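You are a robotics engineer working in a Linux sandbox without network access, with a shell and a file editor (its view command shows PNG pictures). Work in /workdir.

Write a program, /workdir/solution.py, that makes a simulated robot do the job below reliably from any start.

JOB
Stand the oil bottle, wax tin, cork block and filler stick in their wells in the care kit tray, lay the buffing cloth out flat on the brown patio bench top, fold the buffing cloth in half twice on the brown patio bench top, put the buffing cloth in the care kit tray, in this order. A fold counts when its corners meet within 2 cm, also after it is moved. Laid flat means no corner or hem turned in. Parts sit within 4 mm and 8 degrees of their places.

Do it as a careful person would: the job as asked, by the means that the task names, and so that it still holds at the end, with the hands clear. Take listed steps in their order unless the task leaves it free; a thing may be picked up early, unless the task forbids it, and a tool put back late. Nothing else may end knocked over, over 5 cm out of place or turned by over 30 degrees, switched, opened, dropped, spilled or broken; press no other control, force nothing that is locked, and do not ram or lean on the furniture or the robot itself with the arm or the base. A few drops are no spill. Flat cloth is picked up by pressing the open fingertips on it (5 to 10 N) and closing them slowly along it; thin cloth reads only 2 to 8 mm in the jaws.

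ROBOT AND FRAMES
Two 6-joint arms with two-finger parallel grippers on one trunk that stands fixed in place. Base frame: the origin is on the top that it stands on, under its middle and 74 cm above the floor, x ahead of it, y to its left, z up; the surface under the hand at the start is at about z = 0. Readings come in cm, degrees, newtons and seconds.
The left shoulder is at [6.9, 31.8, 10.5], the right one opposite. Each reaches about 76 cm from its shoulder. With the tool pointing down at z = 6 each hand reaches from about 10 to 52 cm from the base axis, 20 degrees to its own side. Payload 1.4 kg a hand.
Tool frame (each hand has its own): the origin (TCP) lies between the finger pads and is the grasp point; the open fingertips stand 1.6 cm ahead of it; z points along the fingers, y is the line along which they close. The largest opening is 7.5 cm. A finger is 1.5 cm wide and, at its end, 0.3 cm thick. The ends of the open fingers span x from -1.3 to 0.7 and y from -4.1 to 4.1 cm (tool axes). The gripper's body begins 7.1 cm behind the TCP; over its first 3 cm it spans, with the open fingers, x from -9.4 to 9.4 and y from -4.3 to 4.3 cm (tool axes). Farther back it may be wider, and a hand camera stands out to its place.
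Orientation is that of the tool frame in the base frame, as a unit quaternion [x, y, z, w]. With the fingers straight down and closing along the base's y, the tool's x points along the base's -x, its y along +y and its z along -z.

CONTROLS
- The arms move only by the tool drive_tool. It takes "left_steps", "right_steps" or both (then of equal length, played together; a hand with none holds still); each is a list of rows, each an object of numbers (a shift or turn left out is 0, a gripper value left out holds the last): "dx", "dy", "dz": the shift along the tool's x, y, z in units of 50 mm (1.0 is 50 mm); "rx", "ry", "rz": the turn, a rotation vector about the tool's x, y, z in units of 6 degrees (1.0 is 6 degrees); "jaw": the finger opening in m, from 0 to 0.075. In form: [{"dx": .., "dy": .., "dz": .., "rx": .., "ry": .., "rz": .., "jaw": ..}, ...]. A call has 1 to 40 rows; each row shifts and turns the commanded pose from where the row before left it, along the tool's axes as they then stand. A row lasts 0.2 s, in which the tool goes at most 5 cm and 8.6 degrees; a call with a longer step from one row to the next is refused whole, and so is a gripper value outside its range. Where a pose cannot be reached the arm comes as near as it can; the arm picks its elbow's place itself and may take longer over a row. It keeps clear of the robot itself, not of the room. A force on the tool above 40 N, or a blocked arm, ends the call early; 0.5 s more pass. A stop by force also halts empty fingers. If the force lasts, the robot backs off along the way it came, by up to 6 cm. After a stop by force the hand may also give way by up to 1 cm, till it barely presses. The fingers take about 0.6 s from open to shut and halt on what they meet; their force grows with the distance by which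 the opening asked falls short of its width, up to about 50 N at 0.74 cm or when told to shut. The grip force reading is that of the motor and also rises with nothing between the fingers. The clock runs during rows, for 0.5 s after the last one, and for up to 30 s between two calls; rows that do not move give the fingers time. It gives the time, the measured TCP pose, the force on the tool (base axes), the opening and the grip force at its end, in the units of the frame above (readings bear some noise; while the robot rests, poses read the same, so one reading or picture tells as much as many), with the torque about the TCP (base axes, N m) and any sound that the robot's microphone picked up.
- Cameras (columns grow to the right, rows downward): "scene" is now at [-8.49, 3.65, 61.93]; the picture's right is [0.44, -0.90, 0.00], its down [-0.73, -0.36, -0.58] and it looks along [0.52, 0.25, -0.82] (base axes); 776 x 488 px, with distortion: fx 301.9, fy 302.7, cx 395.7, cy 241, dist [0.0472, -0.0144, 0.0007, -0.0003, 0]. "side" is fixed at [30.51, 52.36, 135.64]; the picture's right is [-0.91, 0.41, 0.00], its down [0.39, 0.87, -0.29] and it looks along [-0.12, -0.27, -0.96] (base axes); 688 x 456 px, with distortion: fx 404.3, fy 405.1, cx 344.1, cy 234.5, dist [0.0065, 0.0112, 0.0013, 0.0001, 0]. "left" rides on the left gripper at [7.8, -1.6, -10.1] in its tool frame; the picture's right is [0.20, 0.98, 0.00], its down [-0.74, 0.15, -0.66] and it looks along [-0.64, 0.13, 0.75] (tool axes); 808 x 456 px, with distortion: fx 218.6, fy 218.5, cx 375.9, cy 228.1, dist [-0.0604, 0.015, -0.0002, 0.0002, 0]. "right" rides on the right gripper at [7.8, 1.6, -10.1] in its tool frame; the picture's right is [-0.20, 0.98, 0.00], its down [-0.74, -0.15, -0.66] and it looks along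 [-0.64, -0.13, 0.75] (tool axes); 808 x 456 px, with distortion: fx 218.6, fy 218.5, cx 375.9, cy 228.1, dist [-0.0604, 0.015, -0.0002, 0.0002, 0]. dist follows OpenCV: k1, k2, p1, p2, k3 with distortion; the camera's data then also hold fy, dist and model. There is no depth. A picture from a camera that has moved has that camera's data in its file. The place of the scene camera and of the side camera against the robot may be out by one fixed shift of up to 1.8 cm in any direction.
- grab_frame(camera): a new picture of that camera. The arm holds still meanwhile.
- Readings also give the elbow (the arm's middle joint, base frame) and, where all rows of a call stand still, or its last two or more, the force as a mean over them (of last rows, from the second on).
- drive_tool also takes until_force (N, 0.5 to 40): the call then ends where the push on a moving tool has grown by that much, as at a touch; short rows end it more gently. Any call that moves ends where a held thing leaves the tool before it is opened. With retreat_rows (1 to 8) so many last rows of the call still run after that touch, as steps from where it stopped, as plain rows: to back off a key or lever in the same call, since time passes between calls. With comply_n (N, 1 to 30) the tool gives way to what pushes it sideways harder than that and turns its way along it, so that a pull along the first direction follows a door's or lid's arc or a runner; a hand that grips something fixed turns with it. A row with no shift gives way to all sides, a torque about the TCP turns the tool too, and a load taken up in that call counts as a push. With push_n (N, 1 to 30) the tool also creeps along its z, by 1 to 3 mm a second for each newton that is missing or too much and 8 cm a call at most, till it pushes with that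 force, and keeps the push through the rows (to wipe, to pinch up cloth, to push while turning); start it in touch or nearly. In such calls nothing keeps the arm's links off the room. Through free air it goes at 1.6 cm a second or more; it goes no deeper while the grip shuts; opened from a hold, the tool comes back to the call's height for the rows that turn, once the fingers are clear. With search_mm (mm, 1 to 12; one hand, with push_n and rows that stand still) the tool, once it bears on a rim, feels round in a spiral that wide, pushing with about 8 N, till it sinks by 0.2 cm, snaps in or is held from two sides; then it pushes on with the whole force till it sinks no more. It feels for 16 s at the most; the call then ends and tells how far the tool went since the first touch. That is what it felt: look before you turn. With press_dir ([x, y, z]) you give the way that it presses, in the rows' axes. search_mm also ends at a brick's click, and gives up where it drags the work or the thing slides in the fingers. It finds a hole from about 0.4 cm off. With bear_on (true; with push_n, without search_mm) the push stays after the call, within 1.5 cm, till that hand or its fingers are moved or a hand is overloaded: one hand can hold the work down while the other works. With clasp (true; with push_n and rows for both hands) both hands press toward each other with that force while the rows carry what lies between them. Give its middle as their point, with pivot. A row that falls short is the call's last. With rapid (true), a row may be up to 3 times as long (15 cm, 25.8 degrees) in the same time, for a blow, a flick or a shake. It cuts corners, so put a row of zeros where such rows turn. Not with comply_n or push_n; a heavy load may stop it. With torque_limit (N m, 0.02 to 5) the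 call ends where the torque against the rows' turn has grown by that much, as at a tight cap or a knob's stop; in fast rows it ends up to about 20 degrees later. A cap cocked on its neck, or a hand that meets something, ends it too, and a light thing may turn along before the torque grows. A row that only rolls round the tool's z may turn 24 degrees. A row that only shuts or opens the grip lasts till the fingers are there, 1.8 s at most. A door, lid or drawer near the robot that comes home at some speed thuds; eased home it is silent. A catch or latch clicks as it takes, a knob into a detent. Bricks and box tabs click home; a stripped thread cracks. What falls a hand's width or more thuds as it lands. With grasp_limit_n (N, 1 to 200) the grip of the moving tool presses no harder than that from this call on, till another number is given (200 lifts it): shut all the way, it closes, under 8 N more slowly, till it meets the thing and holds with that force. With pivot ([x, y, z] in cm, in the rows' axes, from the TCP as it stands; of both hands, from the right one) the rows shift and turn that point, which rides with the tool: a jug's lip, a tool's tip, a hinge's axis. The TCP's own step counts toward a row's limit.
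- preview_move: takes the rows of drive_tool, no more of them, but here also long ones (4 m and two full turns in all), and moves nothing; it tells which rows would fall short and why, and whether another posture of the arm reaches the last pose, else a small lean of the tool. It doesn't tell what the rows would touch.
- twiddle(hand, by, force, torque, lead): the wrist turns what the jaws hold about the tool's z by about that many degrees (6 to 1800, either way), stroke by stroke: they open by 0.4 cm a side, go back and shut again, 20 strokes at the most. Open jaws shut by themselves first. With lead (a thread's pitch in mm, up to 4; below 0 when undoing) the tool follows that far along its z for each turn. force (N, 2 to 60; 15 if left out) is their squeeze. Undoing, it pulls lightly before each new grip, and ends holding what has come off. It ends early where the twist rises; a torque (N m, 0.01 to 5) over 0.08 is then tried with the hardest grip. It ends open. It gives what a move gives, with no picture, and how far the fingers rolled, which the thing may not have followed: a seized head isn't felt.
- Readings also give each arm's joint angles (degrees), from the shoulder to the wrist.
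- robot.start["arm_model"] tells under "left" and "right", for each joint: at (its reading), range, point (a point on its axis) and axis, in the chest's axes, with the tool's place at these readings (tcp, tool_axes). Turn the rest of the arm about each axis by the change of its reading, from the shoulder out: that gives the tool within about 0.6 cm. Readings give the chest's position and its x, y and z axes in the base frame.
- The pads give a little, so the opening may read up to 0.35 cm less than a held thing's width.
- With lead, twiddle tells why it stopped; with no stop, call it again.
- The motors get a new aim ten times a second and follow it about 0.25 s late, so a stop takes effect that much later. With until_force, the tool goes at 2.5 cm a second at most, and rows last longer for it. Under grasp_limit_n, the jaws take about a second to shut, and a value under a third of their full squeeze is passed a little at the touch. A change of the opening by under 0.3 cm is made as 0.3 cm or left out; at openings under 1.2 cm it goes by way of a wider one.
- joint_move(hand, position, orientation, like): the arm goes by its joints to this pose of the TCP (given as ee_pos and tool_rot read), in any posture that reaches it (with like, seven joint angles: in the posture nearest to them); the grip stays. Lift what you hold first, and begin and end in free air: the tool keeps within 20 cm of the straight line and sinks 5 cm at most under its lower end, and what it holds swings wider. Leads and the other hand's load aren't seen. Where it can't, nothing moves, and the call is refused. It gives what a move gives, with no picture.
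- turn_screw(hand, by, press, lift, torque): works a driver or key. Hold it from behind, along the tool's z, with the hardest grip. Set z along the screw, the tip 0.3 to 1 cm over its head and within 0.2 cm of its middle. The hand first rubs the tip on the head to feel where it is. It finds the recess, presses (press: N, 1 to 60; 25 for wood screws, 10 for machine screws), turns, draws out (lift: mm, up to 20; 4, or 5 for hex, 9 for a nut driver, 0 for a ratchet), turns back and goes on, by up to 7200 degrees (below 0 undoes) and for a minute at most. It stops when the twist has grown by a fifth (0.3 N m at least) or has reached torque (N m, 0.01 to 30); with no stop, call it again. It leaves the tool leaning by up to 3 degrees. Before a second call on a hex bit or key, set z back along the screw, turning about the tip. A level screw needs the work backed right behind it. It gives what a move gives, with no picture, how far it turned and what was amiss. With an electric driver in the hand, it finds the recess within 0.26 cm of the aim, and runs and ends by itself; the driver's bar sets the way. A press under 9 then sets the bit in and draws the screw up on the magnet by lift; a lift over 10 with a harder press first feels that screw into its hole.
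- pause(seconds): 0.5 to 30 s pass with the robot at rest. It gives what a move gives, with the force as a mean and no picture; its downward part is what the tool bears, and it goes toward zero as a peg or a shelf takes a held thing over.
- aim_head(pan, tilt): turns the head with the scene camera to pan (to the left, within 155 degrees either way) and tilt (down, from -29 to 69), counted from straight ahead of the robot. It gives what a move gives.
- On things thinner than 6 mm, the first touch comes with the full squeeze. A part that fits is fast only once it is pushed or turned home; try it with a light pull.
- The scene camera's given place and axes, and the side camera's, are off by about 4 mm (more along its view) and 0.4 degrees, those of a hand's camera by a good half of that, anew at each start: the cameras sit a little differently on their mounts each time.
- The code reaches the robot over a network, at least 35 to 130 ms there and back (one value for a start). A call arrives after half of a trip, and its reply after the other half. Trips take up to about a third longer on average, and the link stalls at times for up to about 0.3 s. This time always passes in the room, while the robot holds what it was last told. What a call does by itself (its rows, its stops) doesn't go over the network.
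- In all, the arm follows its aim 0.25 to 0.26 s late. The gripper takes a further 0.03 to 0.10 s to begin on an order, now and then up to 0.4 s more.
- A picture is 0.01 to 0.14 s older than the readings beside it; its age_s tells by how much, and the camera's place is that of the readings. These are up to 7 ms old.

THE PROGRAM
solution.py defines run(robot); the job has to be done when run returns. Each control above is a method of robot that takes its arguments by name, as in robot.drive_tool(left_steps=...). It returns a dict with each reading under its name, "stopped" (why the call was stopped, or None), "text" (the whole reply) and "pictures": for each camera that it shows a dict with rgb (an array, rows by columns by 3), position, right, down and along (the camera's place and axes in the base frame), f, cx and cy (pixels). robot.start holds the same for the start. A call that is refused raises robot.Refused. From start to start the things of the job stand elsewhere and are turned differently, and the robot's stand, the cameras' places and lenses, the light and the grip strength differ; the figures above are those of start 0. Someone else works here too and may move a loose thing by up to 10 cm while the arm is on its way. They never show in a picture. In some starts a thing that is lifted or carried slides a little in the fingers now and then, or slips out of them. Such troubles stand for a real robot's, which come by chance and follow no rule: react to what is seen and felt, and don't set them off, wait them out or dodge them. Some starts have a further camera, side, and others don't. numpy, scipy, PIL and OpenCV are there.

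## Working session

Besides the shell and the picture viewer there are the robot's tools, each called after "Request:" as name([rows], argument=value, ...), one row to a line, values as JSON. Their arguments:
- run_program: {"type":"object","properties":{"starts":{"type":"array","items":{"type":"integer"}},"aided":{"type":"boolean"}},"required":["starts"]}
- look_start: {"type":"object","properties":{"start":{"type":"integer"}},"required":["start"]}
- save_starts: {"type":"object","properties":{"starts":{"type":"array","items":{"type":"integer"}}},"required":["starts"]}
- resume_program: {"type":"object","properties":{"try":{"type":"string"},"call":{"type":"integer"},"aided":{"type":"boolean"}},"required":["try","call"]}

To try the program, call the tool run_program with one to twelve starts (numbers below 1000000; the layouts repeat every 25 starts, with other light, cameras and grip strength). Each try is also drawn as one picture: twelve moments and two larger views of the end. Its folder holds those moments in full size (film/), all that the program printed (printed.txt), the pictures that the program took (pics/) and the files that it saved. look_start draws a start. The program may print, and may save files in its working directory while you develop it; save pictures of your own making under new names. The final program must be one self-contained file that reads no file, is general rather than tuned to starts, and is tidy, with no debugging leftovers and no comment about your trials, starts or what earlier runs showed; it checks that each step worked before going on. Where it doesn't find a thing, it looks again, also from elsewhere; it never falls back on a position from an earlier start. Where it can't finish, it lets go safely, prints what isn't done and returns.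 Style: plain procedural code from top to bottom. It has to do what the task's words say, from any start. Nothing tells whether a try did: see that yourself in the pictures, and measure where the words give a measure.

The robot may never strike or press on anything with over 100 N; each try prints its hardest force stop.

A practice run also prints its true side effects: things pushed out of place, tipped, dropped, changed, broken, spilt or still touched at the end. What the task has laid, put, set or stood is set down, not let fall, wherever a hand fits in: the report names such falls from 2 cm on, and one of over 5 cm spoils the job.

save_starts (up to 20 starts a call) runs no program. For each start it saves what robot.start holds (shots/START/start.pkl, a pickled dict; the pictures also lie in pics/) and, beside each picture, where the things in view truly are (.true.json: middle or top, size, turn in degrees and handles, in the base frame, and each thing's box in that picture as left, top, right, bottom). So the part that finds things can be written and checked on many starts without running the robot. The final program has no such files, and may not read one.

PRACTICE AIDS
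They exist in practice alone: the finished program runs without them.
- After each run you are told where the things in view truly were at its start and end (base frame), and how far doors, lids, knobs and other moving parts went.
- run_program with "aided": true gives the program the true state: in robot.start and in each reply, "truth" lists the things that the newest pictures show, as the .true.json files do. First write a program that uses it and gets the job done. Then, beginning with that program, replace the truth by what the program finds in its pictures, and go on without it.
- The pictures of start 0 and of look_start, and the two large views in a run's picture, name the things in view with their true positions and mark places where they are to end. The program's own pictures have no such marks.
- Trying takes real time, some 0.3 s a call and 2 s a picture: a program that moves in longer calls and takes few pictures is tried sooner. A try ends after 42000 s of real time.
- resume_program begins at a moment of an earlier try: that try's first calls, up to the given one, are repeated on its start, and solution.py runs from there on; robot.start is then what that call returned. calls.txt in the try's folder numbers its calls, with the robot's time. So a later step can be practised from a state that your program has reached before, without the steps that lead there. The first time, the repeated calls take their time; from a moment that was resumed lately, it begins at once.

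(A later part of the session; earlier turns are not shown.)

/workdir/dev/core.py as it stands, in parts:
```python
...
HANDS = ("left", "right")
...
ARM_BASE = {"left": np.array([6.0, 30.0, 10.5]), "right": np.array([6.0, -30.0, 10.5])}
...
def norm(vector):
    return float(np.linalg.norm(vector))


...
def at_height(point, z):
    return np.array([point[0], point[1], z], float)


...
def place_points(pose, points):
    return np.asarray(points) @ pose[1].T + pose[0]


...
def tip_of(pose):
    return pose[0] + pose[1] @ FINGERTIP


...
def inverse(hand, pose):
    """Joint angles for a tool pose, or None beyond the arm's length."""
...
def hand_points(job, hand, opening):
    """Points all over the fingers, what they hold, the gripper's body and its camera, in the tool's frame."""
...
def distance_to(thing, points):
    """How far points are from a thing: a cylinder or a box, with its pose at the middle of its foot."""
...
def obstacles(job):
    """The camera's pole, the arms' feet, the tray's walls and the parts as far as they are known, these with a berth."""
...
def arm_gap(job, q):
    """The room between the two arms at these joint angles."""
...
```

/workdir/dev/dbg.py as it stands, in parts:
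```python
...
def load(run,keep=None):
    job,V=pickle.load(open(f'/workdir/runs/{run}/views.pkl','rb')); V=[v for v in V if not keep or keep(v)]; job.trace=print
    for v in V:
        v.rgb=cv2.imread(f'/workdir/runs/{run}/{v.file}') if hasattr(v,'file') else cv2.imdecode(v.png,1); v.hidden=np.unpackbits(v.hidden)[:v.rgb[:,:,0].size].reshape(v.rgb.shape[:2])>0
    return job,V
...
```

```bash
cd /workdir/dev; cat ../runs/044_start0/log.txt | head -5; cat > t41.py <<'E'
from dbg import *
import re,collections
D,mount=pickle.load(open('/workdir/runs/044_start0/self.pkl','rb'))
print(len(D),collections.Counter((h,re.sub(r'[\d.]+','',t.split('(')[1].split(';')[0]) if '(' in t else t,f==0) for h,p,f,t in D))
job=SimpleNamespace(mount=mount,load=dict.fromkeys(HANDS,np.zeros((0,3))),tray=None,places={})
for h,P,f,t in D[::9]:
    if f and 'body' in t:
        p=P[f]; pts=place_points(p,hand_points(job,h,7.5)); d=np.array([distance_to(o,pts) for o in obstacles(job)]); k,i=np.unravel_index(d.argmin(),d.shape)
        print(h,tip_of(p).round(1),inverse(h,p).round(),'obst',k,round(d.min(),1),hand_points(job,h,7.5)[i].round(1),pts[i].round(1))
E
python3 t41.py
```

```text
1590 Counter({('right', "row : the arm would meet the robot's body", False): 561, ('left', "row : the arm would meet the robot's body", False): 425, ('right', 'every row is in reach', False): 312, ('left', 'every row is in reach', False): 191, ('right', 'row : the arm would', True): 32, ('left', 'row : the arm would meet the other arm', True): 23, ('left', 'row : the arm would ', True): 14, ('right', "row : the arm would meet the robot's body", True): 7, ('left', "row : the arm would meet the robot's body", True): 6, ('left', 'row : joint  at its end ', True): 2, ('left', "row : the arm would meet the robot'",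 False): 2, ('right', 'row : the arm would meet ', False): 2, ('right', 'row : the arm would meet the', False): 2, ('left', 'row : the arm would meet t', False): 1, ('left', "row : the arm would meet the robot's b", False): 1, ('left', 'row : the arm would mee', False): 1, ('left', "row : the arm would meet the robot's", True): 1, ('left', 'row : the arm would meet', True): 1, ('right', 'row : the arm would meet the ro', True): 1, ('right', "row : the arm would meet the robot's ", False): 1, ('right', 'row : the arm would meet the ro', False): 1, ('right', "row : the arm would meet the robot's bod", False): 1, ('right', 'row : the arm would me', False): 1, ('right', 'row : the arm would mee', True): 1})
left [ 9.6 -2.8 14. ] [-82. -13.  24. -41.  11.  75.] obst 0 -4.6 [  6.2  -3.3 -11.8] [-0.1  0.4 25.1]
left [ 4.5  2.6 14. ] [-97.   3.   4. -14.  11.  19.] obst 0 -4.8 [ -4.1  -3.2 -13. ] [-0.2  0.  28.6]
left [5.6 7.6 3. ] [-76.  19.  19. -18. -11.  29.] obst 0 -1.6 [ 1.8 -5.8 -6.6] [ 2.5  2.4 11.2]
left [10.2 -3.1  0. ] [-83.  19.  17. -44.   0.   3.] obst 0 -0.9 [ 1.8 -5.8 -6.6] [ 3.9 -1.2  7.8]
left [7.1 6.2 0. ] [-73.  21.  22. -27. -11.  35.] obst 0 -0.4 [ 1.8 -5.8 -6.6] [4.5 0.8 8.3]
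left [ 5.9 -3.8 20. ] [-105.   -9.   11.  -37.   23.  -20.] obst 0 -4.9 [-1.9 -3.8 -5.4] [ 0.1  0.1 24.3]
left [14.9 31.   8. ] [  4. -44.  47. -13.  -6. -32.] obst 1 -0.9 [ 1.8 -5.8 -6.6] [ 9.2 27.5 15.7]
left [17.8 32.   0. ] [-12. -49.  69. -34.  26.  60.] obst 1 -1.7 [  1.2   4.8 -13. ] [ 9.  28.8 12.2]
left [13.8 36.6  0. ] [ 49.  -7.  52. -31.  -2.  10.] obst 1 -0.8 [ 9.6  0.1 -8.4] [10.1 30.8 11.9]
left [ 5.2  0.4 14. ] [-96.  12.  -6.  -9.   3. -16.] obst 0 -4.7 [-2.6 -4.6 -0.7] [-0.2 -0.3 16.1]
left [11.8 -3.8  0. ] [-87.  17.  20. -41.  27.  82.] obst 0 -2.3 [  7.9   0.1 -10.1] [-0.4 -2.6  6.9]
left [16.5 46.1  0. ] [ 57. -21.  57. -53.   1.   4.] obst 1 1.2 [  9.6   0.1 -11.8] [10.  34.8 10. ]
left [ 6.7  5.7 14. ] [-97.  -0.   8. -10.   4. -31.] obst 0 -4.4 [ -8.   0. -19.] [ 0.6  0.2 34.5]
left [ 9.9 -1.3  0. ] [-94.  22.  16. -25.  32. 113.] obst 0 -4.7 [ -0.8   3.5 -16. ] [ 0.1 -0.3 15. ]
left [ 8.9 -2.9 20. ] [-89. -33.  38. -55.  21.  99.] obst 0 -4.7 [ 6.2 -3.3 -8.4] [ 0.2 -0.3 28. ]
left [ 7.   4.3 20. ] [-124.  -11.   21.  -19.   54.   -8.] obst 0 -3.3 [-7.6  4.8 -7.1] [-1.   1.3 29.3]
left [10.3  2.5  0. ] [-82.  16.  21. -37.   0.  -6.] obst 0 -0.4 [-2.2 -5.8 -6.6] [ 4.6 -0.1  8.2]
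left [13.  43.9  3. ] [ 82. -47.  63. -39. -26. -46.] obst 1 0.0 [  7.9  -3.3 -10.1] [ 3.6 34.4  8.3]
left [10.  39.4  8. ] [ 29. -20.  44.  -9.  11. -37.] obst 1 0.3 [ 1.8 -5.8 -6.6] [10.  33.4 16.3]
left [10.3 -2.6  0. ] [-83.  16.  21. -48.  -1.  -7.] obst 0 -0.6 [ 1.8 -5.8 -6.6] [4.4 0.6 7.7]
left [ 5.7 -6.7 28. ] [-108.  -16.   12.  -51.   26.  -45.] obst 0 -4.6 [-2.2 -3.8 -6.6] [ 0.1  0.3 30.4]
left [16.6 21.2  0. ] [-53. -25.  59. -35.  -3. -70.] obst 1 2.9 [ 1.8 -5.8 -6.6] [12.9 26.2  8.1]
left [10.6 20.9  0. ] [-54. -25.  59. -34.  -0.  21.] obst 1 0.0 [  9.6   0.1 -11.8] [ 2.7 26.2 13.4]
left [17.1 19.9  0. ] [-46. -22.  56. -41.  -4. -30.] obst 1 0.3 [  9.6  -3.3 -11.8] [11.3 30.1 12. ]
left [ 6.5 -5.  14. ] [-99.  -5.  19. -46.  16. -13.] obst 0 -4.7 [-0.6 -4.8 -7.1] [ 0.2  0.3 19.6]
left [ 6.8 10.4  8. ] [-96.   8.  18. -11.   5. -17.] obst 0 -4.5 [ -9.4  -1.6 -10. ] [ 0.4 -0.3 16.6]
left [11.3 38.   0. ] [ 27. -12.  56. -30.   8. -30.] obst 1 0.1 [ 7.9 -3.3 -8.4] [ 6.4 35.1 11.8]
left [6.3 7.  3. ] [-73.  16.  21. -21. -12.  36.] obst 0 -0.9 [ 1.8 -5.8 -6.6] [ 3.8  1.6 11.3]
left [12.4  0.4  0. ] [-81.  12.  26. -36.  19.  94.] obst 0 -2.7 [ 9.6  0.1 -8.4] [ 0.5 -2.2  6.4]
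left [ 3.7 -3.6 20. ] [-101.   -8.    6.  -33.   16.    9.] obst 0 -4.7 [ -5.9  -1.6 -13. ] [-0.3  0.  34.9]
left [16. 28.  3.] [ 15. -19.  52. -23.  -7.  33.] obst 1 0.9 [ 1.8  5.8 -6.6] [11.6 31.8 11.4]
left [16.5 20.1  0. ] [-45.  -5.  47. -35.   1.  -5.] obst 1 1.0 [ 9.6 -1.6 -8.4] [10.  25.4 11. ]
left [ 6.2 -3.3  8. ] [-90.  12.   7. -29.  -4. -23.] obst 0 -3.3 [-2.2 -5.8 -6.6] [ 0.6 -1.6 16.5]
left [15.5 -5.9  0. ] [-81.  10.  33. -70.  19.  32.] obst 0 -1.8 [  9.6  -3.3 -11.8] [2.2 2.3 6.1]
left [9.9 5.3 0. ] [-73.   1.  39. -40.   3.  85.] obst 0 -4.3 [  9.6  -3.3 -11.8] [ 0.6 -0.1 12.9]
left [22.5 18.   0. ] [-30. -37.  69. -65. -10. -15.] obst 1 -0.3 [  9.6  -3.3 -11.8] [ 9.8 27.3  5.7]
left [ 8.3 -2.9  0. ] [-91.   6.  34. -60.  17.  39.] obst 0 -4.4 [  1.2  -4.8 -13. ] [-0.2 -0.6 12.7]
left [23.4 23.5  0. ] [-21. -18.  54. -49.  -4. -17.] obst 1 0.9 [  9.6  -3.3 -11.8] [11.7 28.6 10.8]
left [12.5 42.9  3. ] [ 98.  -4.  46. -24. -17.  42.] obst 1 4.5 [ 1.8  5.8 -6.6] [ 7.5 39.4 11.2]
left [ 9.4 -4.8  0. ] [-82.  11.  29. -60. -11. -27.] obst 0 -0.3 [-2.2 -5.8 -6.6] [ 4.4 -1.7  8.4]
left [ 4.4 -2.8 36. ] [-118.  -12.  -10.  -29.   43.  -32.] obst 0 -4.7 [-1.1 -3.8 -1.9] [ 0.1  0.2 35.3]
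left [19.  27.7  0. ] [-21.  -4.  48. -33.   3. -17.] obst 1 0.2 [ 9.6 -3.3 -8.4] [11.2 29.6 11.6]
left [13.4 16.3  0. ] [-61. -27.  59. -42. -11. -47.] obst 1 3.2 [  7.9  -3.3 -10.1] [13.7 27.3  9.3]
left [11.   1.8  8. ] [-90.  17.   4. -14.   6. -42.] obst 0 -3.3 [-6.2 -5.8 -6.6] [ 1.7  0.1 15.1]
right [ 13.3 -14.4   3. ] [ 56. -37.  58. -43.  16.  36.] obst 2 0.5 [  9.5   3.3 -11.8] [ 11.5 -29.   10.8]
right [ 5.   1.6 36. ] [120.  -8. -16. -20. -48.  23.] obst 0 -4.6 [-6.2 -3.8 -6.6] [-0.2 -0.4 45.5]
right [ 15.4 -26.1   0. ] [ 48. -19.  58. -32.  -6.  36.] obst 2 0.4 [ 1.8  5.8 -6.6] [  9.6 -25.9   8.4]
right [ 18.4 -34.5  14. ] [ 46. -60.  47.  -9. -40.   7.] obst 2 -1.3 [ 1.8  5.8 -6.6] [  9.3 -30.2  15.7]
right [ 7.3 -2.2  0. ] [ 76.  21.  18. -31.   7. -42.] obst 0 -2.4 [  7.8   3.3 -11.8] [ 1.3 -2.2 14.6]
right [ 5.5 -4.4  8. ] [ 97. -17.  37. -42. -15. -33.] obst 0 -3.7 [-6.2  5.8 -6.6] [ 1.3  0.2 18.2]
right [ 16.  -14.2   0. ] [ 58. -18.  54. -49.   5.  22.] obst 2 1.4 [  9.5   3.3 -11.8] [ 10.8 -25.8  10.8]
right [ 14.2 -35.    0. ] [-39.  -3.  50. -29.   2.  -7.] obst 2 -0.9 [ 9.5 -0.1 -8.4] [ 10.  -30.9  12.4]
right [ 12.6 -30.6   0. ] [-33.  -6.  56. -28.   6. -14.] obst 2 -0.6 [ 9.5 -0.1 -8.4] [  9.4 -27.2  12.9]
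right [ 16.5 -23.    0. ] [ 38. -35.  63. -34. -15. -67.] obst 2 0.7 [ 1.8 -5.8 -6.6] [ 10.1 -26.1   7.4]
right [ 12.8 -39.2   0. ] [-68.  -4.  49. -31.   5. -17.] obst 2 1.8 [ 9.5 -0.1 -8.4] [ 12.1 -32.9  12.2]
right [ 9.6 -2.6  0. ] [ 83.  -9.  50. -67.  -2.  -3.] obst 0 -0.7 [-6.2  5.8 -6.6] [ 4.3  0.5 10.1]
right [ 9.  -2.7  0. ] [ 80. -11.  53. -69.  11.  20.] obst 0 -1.5 [-9.4  4.8 -7.1] [ 3.5  0.1 12.3]
right [10.3 -5.7  0. ] [ 73.   0.  39. -40.  -5. -82.] obst 0 -4.1 [  9.5   3.3 -11.8] [ 0.4 -0.8 12.5]
right [ 4.3 -5.5  8. ] [ 91.   2.  19. -23.  -1. -20.] obst 0 -4.2 [-4.1  5.1 -3.1] [ 0.8 -0.1 12.8]
right [ 7.  -6.3 14. ] [104. -10.  19. -20. -24.  -9.] obst 0 -4.4 [-9.4  3.2 -7.1] [ 0.1  0.6 23. ]
right [10.9 -4.5  0. ] [ 78.  -3.  42. -52.  11.  41.] obst 0 -1.3 [-9.4  4.8 -7.1] [ 3.5 -1.3 11.1]
right [ 18.1 -39.8   8. ] [-51. -44.  50. -29.  19.  37.] obst 2 -0.8 [  9.5   3.3 -10.1] [  5.  -34.1  13.6]
right [ 17.7 -27.4   0. ] [  4. -36.  63. -31.  19.  79.] obst 2 0.5 [ 1.8  5.8 -6.6] [ 11.4 -31.1   7.2]
right [ 12.4 -42.2   3. ] [-65. -30.  53. -24. -12. -86.] obst 2 3.0 [-2.2 -5.8 -6.6] [  9.  -37.4  11.5]
right [ 4.1 -3.2 14. ] [111. -15.  25. -24. -38. -83.] obst 0 -4.6 [ 0.9  4.6 -0.7] [ 0.3 -0.3 16.1]
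right [ 16.3 -33.3  14. ] [-47. -66.  42. -14.  18.   7.] obst 2 -1.4 [ 9.5 -0.1 -8.4] [  4.2 -27.   15.6]
right [ 14.9 -17.9   0. ] [ 31. -33.  64. -38.  31.  77.] obst 2 2.1 [ 1.8  5.8 -6.6] [ 11.4 -25.4   6.1]
right [19.  -0.7  0. ] [ 77.  13.  27. -43. -33. -85.] obst 0 -0.8 [  9.5  -0.1 -11.8] [3.9 1.4 6.1]
right [ 5.1  0.9 14. ] [ 97.   7.  -0. -18.  -9.   1.] obst 0 -4.7 [ -2.3   3.2 -13. ] [-0.2 -0.1 28.1]
right [ 12.3 -15.7   0. ] [ 93.  -4.  50. -35. -12.  48.] obst 0 1.0 [ -8.   -3.5 -19. ] [ 3.7 -4.7 17.6]
right [ 18.3 -32.6   0. ] [ -8. -31.  61. -29. -17. -91.] obst 2 1.8 [-2.2 -5.8 -6.6] [ 12.6 -31.6   8.5]
right [ 14.2 -26.3   8. ] [ 54. -62.  53. -11. -24. -47.] obst 2 -2.4 [ 1.8 -3.8 -6.6] [  8.6 -30.2  14.1]
right [14.1 -6.1  3. ] [  80.    3.   29.  -24.  -25. -111.] obst 0 -3.3 [  9.5  -0.1 -11.8] [ 1.5  0.7 10.9]
right [ 7.  -2.9  0. ] [ 80. -13.  55. -70.  20.  33.] obst 0 -2.3 [-9.4  4.8 -7.1] [ 1.3 -2.3 12.5]
right [ 17.9 -34.2   0. ] [-38. -28.  61. -27.  26. 102.] obst 2 1.6 [-2.2  5.8 -6.6] [ 12.  -32.9   8.4]
right [ 5.4 -2.1 20. ] [108.  -4.   1. -13. -29. -13.] obst 0 -4.8 [-5.9  1.6 -7.1] [ 0.   0.2 28.9]
right [ 8.6 -1.6  0. ] [ 78.  32.   4. -20.   6. -20.] obst 0 -0.3 [ 1.5  5.4 -4.3] [4.4 1.7 6. ]
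right [ 9.6 -4.5  0. ] [ 82.  -4.  43. -55.   3.  10.] obst 0 -1.3 [-6.2  5.8 -6.6] [ 3.6 -0.9  9.6]
right [ 8.2 -3.1  0. ] [ 83.   4.  35. -44.  -9. -59.] obst 0 -2.1 [  1.2   4.8 -13. ] [ 2.9 -0.2 14.2]
right [9.8 2.2 0. ] [ 84.  30.   3. -28.  -0.   5.] obst 0 -0.9 [ 1.8  5.8 -6.6] [3.9 1.3 8.3]
right [ 7.9 -7.1  0. ] [ 88.  -7.  45. -45. -16. -67.] obst 0 -1.4 [ 1.8  5.8 -6.6] [ 2.1 -2.9  7.4]
right [ 7.9 -3.9  3. ] [ 76.  26.   8. -16.   8. -24.] obst 0 -0.9 [ 1.8  5.8 -6.6] [ 4.   0.6 11.3]
right [ 18.3 -27.2   0. ] [ 19.   2.  45. -30.  -2.   8.] obst 2 1.1 [ 9.5  3.3 -8.4] [ 11.3 -27.1  12.3]
right [10.5  1.1  0. ] [ 81.  -2.  45. -72.   4.   7.] obst 0 -0.3 [-2.2  5.8 -6.6] [ 4.6 -0.7  8.3]
right [ 17.8 -14.8   3. ] [ 44. -35.  58. -49.  16.  31.] obst 2 0.7 [  9.5   3.3 -11.8] [ 11.5 -28.6  10.1]
right [14.2 -1.1  0. ] [ 74.  10.  27. -40. -14. -82.] obst 0 -3.0 [  9.5  -0.1 -11.8] [ 1.9  0.5 10.7]
right [ 18.5 -25.9   0. ] [ 25.  -1.  46. -32.  -2.  10.] obst 2 0.8 [ 9.5  3.3 -8.4] [ 11.  -27.1  11.9]
right [12.6 -3.3  0. ] [ 73.   6.  33. -39.  -9. -88.] obst 0 -3.4 [  9.5  -0.1 -11.8] [ 1.6 -0.4 11.8]
right [ 12.8 -16.    0. ] [ 95.  -8.  53. -36. -14.  56.] obst 0 1.4 [ -9.4  -4.8 -13. ] [ 3.4 -5.4 11.3]
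right [ 13.5 -21.4   0. ] [ 51.   6.  44. -27.  -1.   2.] obst 2 1.4 [ 9.5 -0.1 -8.4] [ 10.5 -25.4  12.8]
right [ 7.3 -3.7 28. ] [123.  -9.   2.  -7. -58.   2.] obst 0 -4.0 [-9.4 -4.8 -7.1] [-0.9 -0.4 38.5]
right [ 8.7 -1.6  0. ] [ 88.   4.  36. -48. -17. -61.] obst 0 -3.7 [  1.2   4.8 -13. ] [ 1.3  0.2 13.4]
right [ 8.9 -4.6  0. ] [ 83.   3.  36. -47.  -1. -10.] obst 0 -1.0 [-2.2  5.8 -6.6] [ 3.6 -1.8  8.4]
right [ 15.9 -35.7   0. ] [-47. -27.  60. -33.  -0. -49.] obst 2 0.4 [ 1.8 -5.8 -6.6] [ 10.2 -33.4   8.2]
right [ 11.5 -42.    3. ] [-39. -23.  53. -26.  -7.  58.] obst 2 2.3 [ 1.8  5.8 -6.6] [  9.  -36.7  11.4]
right [ 17.2 -27.7   0. ] [ 33. -26.  60. -33.  -2.  52.] obst 2 0.4 [ 1.8  5.8 -6.6] [ 11.2 -28.6   8.3]
right [ 17.4 -33.9   0. ] [-19. -36.  63. -35.  12.  56.] obst 2 0.1 [ 1.8  5.8 -6.6] [ 10.9 -31.4   7.5]
right [ 10.5 -38.5   3. ] [-34.  -9.  49. -21.  -9.  23.] obst 2 -0.6 [ 9.5  3.3 -8.4] [  5.9 -34.4  15.7]
right [6.6 2.2 0. ] [ 82.  14.  24. -38.  -2. -99.] obst 0 -1.3 [ 1.8 -3.8 -6.6] [ 3.7 -0.8  8.1]
right [ 13.4 -44.4   0. ] [-55. -30.  61. -44. -18. -54.] obst 2 3.4 [  1.2  -4.8 -13. ] [ 11.2 -36.6  13.1]
right [ 13.7 -40.    0. ] [-56. -14.  53. -36.   1.  -9.] obst 2 -0.6 [ 9.5 -0.1 -8.4] [ 10.  -32.   10.5]
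right [ 15.9 -43.6   0. ] [-53. -28.  60. -49.  -5. -15.] obst 2 0.3 [  9.5  -0.1 -11.8] [ 11.  -31.5  10. ]
right [ 17.2 -21.    0. ] [ 41.  -4.  46. -34.  -1.   5.] obst 2 1.4 [ 9.5  1.6 -8.4] [ 10.6 -25.6  11.2]
right [  9.8 -20.5   8. ] [103. -19.  43.  -9. -10.  35.] obst 2 0.7 [ 1.8  5.8 -6.6] [  5.3 -24.3  16.3]
right [ 13.4 -18.4   3. ] [ 74. -25.  52. -27.   0.  62.] obst 2 2.7 [ 1.8  5.8 -6.6] [ 10.6 -23.8  11.2]
right [ 6.2 -6.2  0. ] [ 76.   6.  36. -38.   6. -58.] obst 0 -1.1 [ 1.8  5.8 -6.6] [ 3.8 -0.9  8.3]
right [ 15.4 -32.    8. ] [-46. -14.  41.  -8.  11. -27.] obst 2 0.9 [ 0.6 -4.1  1.6] [ 11.3 -32.6   8.2]
right [ 12.  -46.3   3. ] [-69. -23.  50. -39.   4.  17.] obst 2 -0.0 [  9.5   3.3 -11.8] [  7.2 -34.8  14.1]
right [ 16.2 -33.6  14. ] [ 31. -58.  41.  -7. -27.   2.] obst 2 -0.6 [ 1.5  5.4 -4.3] [ 10.2 -28.6  16. ]
right [ 11.7 -14.9   0. ] [ 86. -32.  63. -43. -27. -64.] obst 2 3.0 [  1.2  -4.8 -13. ] [  5.6 -22.   12.2]
right [ 16.4 -41.6   0. ] [-43. -11.  50. -39.  -0.  18.] obst 2 0.7 [ 9.5  3.3 -8.4] [  9.3 -34.7  10. ]
right [ 17.5 -24.9   0. ] [ 39.  -6.  50. -33.  -5.  24.] obst 2 0.4 [ 9.5  3.3 -8.4] [ 11.4 -29.8  11.8]cat: ../runs/044_start0/log.txt: No such file or directory
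```

```bash
cd /workdir/dev; cat > t41.py <<'E'
from dbg import *
D,mount=pickle.load(open('/workdir/runs/044_start0/self.pkl','rb'))
job=SimpleNamespace(mount=mount,load=dict.fromkeys(HANDS,np.zeros((0,3))),tray=None,places={})
def cyl(c,r,h): return SimpleNamespace(pose=(at_height(c,0),np.eye(3)),size=(r,),height=h)
R=[]
for h,P,f,t in D:
    if f and ('body' in t or 'the ro' in t):
        p=P[f]; pts=place_points(p,hand_points(job,h,7.5)); q=inverse(h,p)
        R.append((distance_to(cyl(ARM_BASE[h],5,17),pts).min(),distance_to(cyl((0,0),4,14),pts).min(),distance_to(cyl((0,0),2,70),pts).min(),q[2],q[1],tip_of(p)[2],norm((tip_of(p)-ARM_BASE[h])[:2]),abs(q[0])))
R=np.array(R)
for e in (90,60,55,52,50,48):
  for rb in (1.0,1.5,2,2.5):
    ok=(R[:,0]>rb)&(R[:,1]>1)&(R[:,2]>1)&(R[:,3]<e)
    print(e,rb,ok.sum(),end=' | ')
  print()
ok=(R[:,0]>1.5)&(R[:,1]>1)&(R[:,2]>1)&(R[:,3]<52); print(R[ok].round(1))
print(arm_gap(job,{'left':np.array([-63,32,-54,-2,8,22.]),'right':np.array([26,-11,3,-14,1,5.])}))
for s in (103,108): print(arm_gap(job,pickle.load(open(f'/workdir/runs/042_start{s}/views.pkl','rb'))[0].q))
E
python3 t41.py; cd ..; grep -h 'press 3.0' runs/042_start1*/log.txt | head -50 | cut -c12- | paste - - ; grep -h -A0 '^aim' runs/042_start10[128]/log.txt | head -40 | paste - - -
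```

```text
90 1.0 178 | 90 1.5 127 | 90 2 93 | 90 2.5 71 | 
60 1.0 140 | 60 1.5 103 | 60 2 80 | 60 2.5 63 | 
55 1.0 100 | 55 1.5 72 | 55 2 56 | 55 2.5 44 | 
52 1.0 65 | 52 1.5 43 | 52 2 37 | 52 2.5 33 | 
50 1.0 51 | 50 1.5 31 | 50 2 28 | 50 2.5 26 | 
48 1.0 45 | 48 1.5 28 | 48 2 26 | 48 2.5 24 | 
[[ 12.2   1.4   3.4  48.3  -3.3   0.   32.6  80.3]
 [  2.2   7.5   9.5  51.2  -9.8   0.   13.8  68.5]
 [  2.9  30.7  32.7  51.6 -25.2   3.   13.2  66.7]
 [ 24.3   1.5   3.5   4.9  29.7   0.   34.9  87.5]
 [ 24.4   1.7   3.7  -1.9  36.3   0.   34.4  89.7]
 [  4.6  34.7  36.7  45.4   3.8   0.   12.6  84.2]
 [  2.9   7.4   9.1  51.2 -20.2   3.   13.8  81.5]
 [  3.7  33.7  35.7  44.4   5.9   0.   12.   76.5]
 [ 17.2   2.1   4.1  12.8  26.3   0.   28.3  82.9]
 [  2.8  30.5  32.5  51.4  -2.8   0.   11.4  60.6]
 [ 35.    6.7   8.7 -16.   40.9   0.   48.2  81.8]
 [  9.5   1.3   3.3  29.6  10.4   0.   23.4  80.7]
 [  4.5  34.4  36.4  46.4 -13.2   3.   13.8  82.3]
 [ 11.6   1.2   3.2  19.1  21.4   0.   23.5  81.5]
 [  4.5  36.1  38.1  46.1  -3.8   3.   14.4  97.6]
 [  1.8  33.2  35.2  51.8 -22.7   3.   12.6  74.8]
 [  2.    3.1   4.6  44.6   5.2   0.   12.6  82.7]
 [  3.5  31.9  33.9  47.8   1.6   0.   11.4  67.2]
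 [  7.    1.9   3.9  31.6  11.9   0.   18.9  79.7]
 [  4.   35.6  37.6  48.   -9.4   3.   14.4 100.3]
 [ 11.9   1.2   3.2  16.1  25.7   0.   22.7  81.4]
 [  1.8  31.   33.   49.3  -3.6   0.   11.4  67.6]
 [ 13.9   1.9   3.9  16.2  24.    0.   25.7  81.4]
 [ 14.3   1.3   3.3  16.2  22.7   0.   26.8  82.3]
 [  2.8   4.9   6.6  47.    1.1   0.   13.2  78.1]
 [ 22.9   1.2   3.2   0.6  34.3   0.   33.3  89.1]
 [ 16.5   1.6   3.6   5.   32.3   0.   27.9  84.7]
 [  2.3  27.7  29.   40.1 -16.3   8.    8.4  31.8]
 [  5.3   2.1   4.   49.9  -4.4   0.   15.6  93.3]
 [  3.7  34.   36.   46.7   0.2   0.   12.6  84.6]
 [  2.1  17.8  19.8  51.  -13.5   0.   18.6  39.1]
 [  3.2  30.7  32.7  50.5  -3.    0.   11.4  61.7]
 [  3.5  10.1  12.   51.9 -25.8   3.   14.4  52.8]
 [  3.5  32.4  34.3  42.8  -0.5   3.   11.4  68. ]
 [  9.7   1.5   3.5  23.7  19.8   0.   20.3  79.6]
 [  1.7  10.7  12.7  52.   -7.    0.   12.   59.3]
 [  1.6  23.   24.9  41.1 -23.4   8.    9.6  14. ]
 [  3.1  32.6  34.6  50.6  -0.3   0.   12.   68.4]
 [  1.8  27.6  29.6  51.4 -23.1   3.   11.4  54.2]
 [  3.3  30.3  32.3  50.8  -4.3   0.   11.4  60.3]
 [ 23.7   1.5   3.5  -7.1  40.    0.   34.1  91.9]
 [  2.8   7.4   9.3  47.1 -10.2   3.   12.6  73.5]
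 [  2.2   9.   10.1  40.4 -17.3   8.    8.4  70. ]]
-0.44681388130909205
10.203220589795897
9.460593532694293
 [-0.5 -0.1  0.1] [-0.   0.4 -0.1]	 [ 0.7 -1.2  0.6] [-0.5  0.6  0.1]
 [-0.4 -0.6  0.3] [ 0.1  0.4 -0.2]	 [-0.3 -0.4  0.1] [0.1 1.  0.5]
 [ 0.4 -0.7  0.2] [-0.1  0.5  0. ]	 [-0.1 -0.5  0.3] [ 0.   0.5 -0.1]
 [ 0.3 -0.7  0. ] [-0.2  0.4  0.1]	 [ 0.9 -0.8  0.3] [-0.4  0.6  0.3]
 [-20.2  -3.2  31.7] [-21.6   0.   32.1]	 [ 0.2 -0.8  0.5] [ 0.   1.1 -0.1]
 [ 0.6 -1.1  1. ] [-0.2  0.7 -0.1]	 [ 0.1 -0.7  0.7] [-0.   0.6  0. ]
 [ 0.3 -0.7  0.9] [0.2 0.4 0. ]	 [ 0.  -0.7  0.3] [-0.   0.6 -0.1]
 [ 0.3 -0.8  0.7] [0.2 1.  0.4]	 [ 0.5 -1.2  0.5] [-0.1  1.   0. ]
 [-0.5 -1.   0.8] [ 0.2  0.6 -0. ]	 [0.3 0.  0.5] [ 0.1  0.2 -0.3]
 [ 0.4 -1.1  0.5] [-0.2  1.   0.1]	 [-0.2 -0.3  0.6] [ 0.1  0.3 -0. ]
 [ 0.1 -0.6  1.6] [-0.2  0.8 -0. ]	 [ 0.4 -0.9  0.1] [-0.7  0.4  0.6]
 [ 0.2 -0.6  0.1] [ 0.1  0.4 -0.1]	 [ 0.5 -1.   0.7] [-0.1  0.9  0.3]
 [ 0.6 -0.3  0.9] [-0.2  0.3 -0.1]	 [ 0.6 -1.   1. ] [-0.2  0.6  0.3]
 [ 0.5 -0.6  1. ] [-0.1  0.8 -0.1]	 [ 0.2 -1.   0.5] [0.2 0.9 0.5]
 [ 0.6 -0.9  0.7] [-0.5  1.2  0.8]	
aim left [-0.2  0.8] 25.3 34.9	aim right [0.7 0.6] 16.4 23.1	--
aim left [-1.4  0.6] 27.1 45.9	aim right [0.9 0.3] 7.4 16.0	--
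aim left [-0.5  0.3] 11.9 17.8	aim right [0.1 0.6] 2.8 8.9	--
aim left [-0.7  0.3] 0.7 9.2	aim right [0.6 0.4] 0.9 8.8	--
aim left [-0.6  0.1] 2.8 10.5	aim right [1.1 1.2] 12.6 40.4	--
aim left [-0.5  0. ] 6.0 11.1	aim right [0.5 0.5] 12.3 19.8	--
aim left [-0.2  0.5] 0.9 4.8	aim right [-0.2  0.2] 2.5 4.8	--
aim left [-0.6  0.1] 9.6 15.4	aim right [1.  0.6] 9.1 20.2	--
aim left [ 1.1 -0.4] 10.7 16.2	aim right [0.5 0.9] 11.5 16.8	--
aim left [-0.4  0. ] 4.2 8.9	aim right [1.  0.6] 5.1 18.1	--
aim left [-0.4 -0.1] 6.4 8.8	aim right [1.1 0.2] 12.9 20.8	--
aim left [0.3 0.1] 3.8 5.3	aim right [ 0.1 -0.1] 33.7 34.1	--
aim left [-1.6 -1.3] 40.1 54.5	aim right [1.  0.7] 5.4 13.6	--
aim left [-0.3 -0.9] 32.2 35.3		
```

```bash
cd /workdir/dev; cat ed.py; cat fake.py | head -70; cat t36.py
```

```text
"""edit helpers"""
def sub(f,a,b):
    f='/workdir/dev/src/'+f if '/' not in f else f
    s=open(f).read(); assert s.count(a)>=1,(f,a); open(f,'w').write(s.replace(a,b))
def span(f,a,b,new):
    """replace from the start of a up to the start of b (None: the end)"""
    f='/workdir/dev/src/'+f if '/' not in f else f
    s=open(f).read(); i=s.index(a); j=s.index(b,i+1) if b else len(s); open(f,'w').write(s[:i]+new+s[j:])
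"""kinematic stand-in for the robot"""
from dbg import *
class Fake:
    def __init__(s,job):
        s.cmd={h:forward(h,job.q[h]) for h in HANDS}; s.q={h:job.q[h].copy() for h in HANDS}; s.w={h:4. for h in HANDS}; s.t=0; s.calls=0; s.rows=[]; s.pics=[SimpleNamespace(cam='scene')]; s.job=job; s.worst={}
        job.command=dict(s.cmd); job.robot=s; note(job,s.read())
    def read(s):
        r={'time':s.t,'stopped':None,'head pan, tilt':np.zeros(2)}
        for h,side in zip(HANDS,(-1,1)):
            q=s.q[h]; r[h+'_joint angles']=[side*q[0],q[1],0,q[2]+90,q[3]+90,90-side*q[4],-side*q[5]]; r[h+'_width']=s.w[h]
            r[h+'_ee_pos']=forward(h,q)[0]; r[h+'_tool_rot']=Rotation.from_matrix(forward(h,q)[1]).as_quat()
        return r
    def pause(s,seconds): s.t+=seconds; return s.read()
    def drive_tool(s,left_steps=None,right_steps=None,**k):
        n=len(left_steps or right_steps); s.calls+=1; s.t+=.5+.2*n; rows=[]
        for i in range(n):
            for h,st in zip(HANDS,(left_steps,right_steps)):
                if st:
                    w=st[i]; s.cmd[h]=compose(s.cmd[h],(5*np.array([w.get(k,0) for k in('dx','dy','dz')]),rot(6*np.array([w.get(k,0) for k in('rx','ry','rz')]))))
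                    if 'jaw' in w: s.w[h]=max(.24,100*w['jaw'])
            for h in HANDS:
                c=inverse(h,s.cmd[h])
                if c is None: print('BEYOND',h,s.cmd[h][0])
                else: s.q[h]=c-np.clip(c-s.q[h],-FRICTION_LAG,FRICTION_LAG)
            q=s.q; P={h:true_pose(s.job,h,q[h]) for h in HANDS}
            rows.append(np.r_[tip_of(P['left']),tip_of(P['right']),arm_gap(s.job,q),[clearance(s.job,h,[P[h]],s.w[h])[0] for h in HANDS],[math.degrees(math.acos(min(1,-P[h][1][2,2]))) for h in HANDS]])
        s.rows.append(np.array(rows)); return s.read()
def shape_of(poly,cell=.2):
    ground=grid_points((-25,75),(-75,100),cell,.2); mask=np.zeros(ground.shape[:2],np.uint8)
    cv2.fillPoly(mask,[np.round((np.array(poly)-ground[0,0,:2])/cell).astype(np.int32)[:,::-1]],1)
    contour=cv2.findContours(mask,cv2.RETR_EXTERNAL,cv2.CHAIN_APPROX_NONE)[0][0]; points=ground[mask>0][:,:2]
    return SimpleNamespace(outline=ground[contour[:,0,1],contour[:,0,0],:2],points=points,middle=points.mean(0),cover=len(points)*(cell/35)**2,cell=cell,origin=ground[0,0,:2],level=.2,depth=cv2.distanceTransform(mask,cv2.DIST_L2,5)*cell)
def fake_job(run='033_start3'):
    job=pickle.load(open(f'/workdir/runs/{run}/job_parts.pkl','rb')); job.trace=print; job.hook=lambda *a:None; Fake(job); return job
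core.stretch=lambda job:hands_apart(job)
core.aiming_error=lambda *a:np.zeros(3)
import dbg; dbg.log=print
from fake import *
import sys
for run in ((32.5,22),(32.5,17),(32.5,12),(27.5,12)):
  job=fake_job(); job.tray=(at_height(run,0),np.eye(3)); true_parts(job); X=hem_place(job,'left',True,0)[0]+1.1; L=left_lane(job); print(run,job.tray[0],L)
  def test(name,f,show=False):
    park(job); job.robot.rows=[]; t=job.robot.t; t0=time.time()
    try: f()
    except Trouble as e: print('TROUBLE',e)
    R=np.concatenate(job.robot.rows) if job.robot.rows else np.ones((1,11)); R=R[(R[:,2]>-.1)&(R[:,5]>-.1)]; print(name,'time',round(job.robot.t-t),'cpu',round(time.time()-t0,1),'gap/clear',R[:,6:9].min(0)); [print('    tight',R[R[:,k].argmin()].round(1)) for k in (6,7,8) if R[:,k].min()<1.5]
    if show:
        for r in job.robot.rows:
            if len(r)>10 and r[0,2]>30 and r[-1,2]<4: print(r.round(1))
  sq=shape_of([(X,L+3),(X-35,L+3),(X-35,L-32),(X,L-32)])
  test('fetch',lambda:draw_out(job,shape_of([(19,64),(5,70),(-6,63),(2,49)])))
  test('left hem',lambda:flatten_step(job,sq,np.array([-1.,0])))
  test('far hem',lambda:flatten_step(job,shape_of([(X+1.5,L+3),(X-33.2,L+3),(X-33.2,L-32),(X+1.5,L-32)]),np.array([1.,0])))
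  test('narrow',lambda:flatten_step(job,shape_of([(X,L+3),(X-34,L+3),(X-34,L-22),(X,L-22)]),np.array([-1.,0])))
  test('narrow in',lambda:flatten_step(job,shape_of([(X+1.5,L+3),(X-33,L+3),(X-33,L-22),(X+1.5,L-22)]),np.array([1.,0])))
  test('kite',lambda:flatten_step(job,shape_of([(X-3,L-1),(X-17,L+1),(18,-18),(21,-24),(X-8,L-15)]),unit([29,18])))
  test('tri',lambda:flatten_step(job,shape_of([(X,L+3),(X-26,L-21),(X,L-42)]),np.array([-1.,0])))
  test('redraw',lambda:draw_out(job,sq))
  test('fold1',lambda:fold_once(job,sq))
  test('fold2',lambda:fold_again(job,shape_of([(41,L+2),(24,L+2),(24,L-33),(41,L-33)])))
  test('stow',lambda:stow(job,shape_of([(42,-18),(25,-18),(25,-35),(42,-35)])))
```

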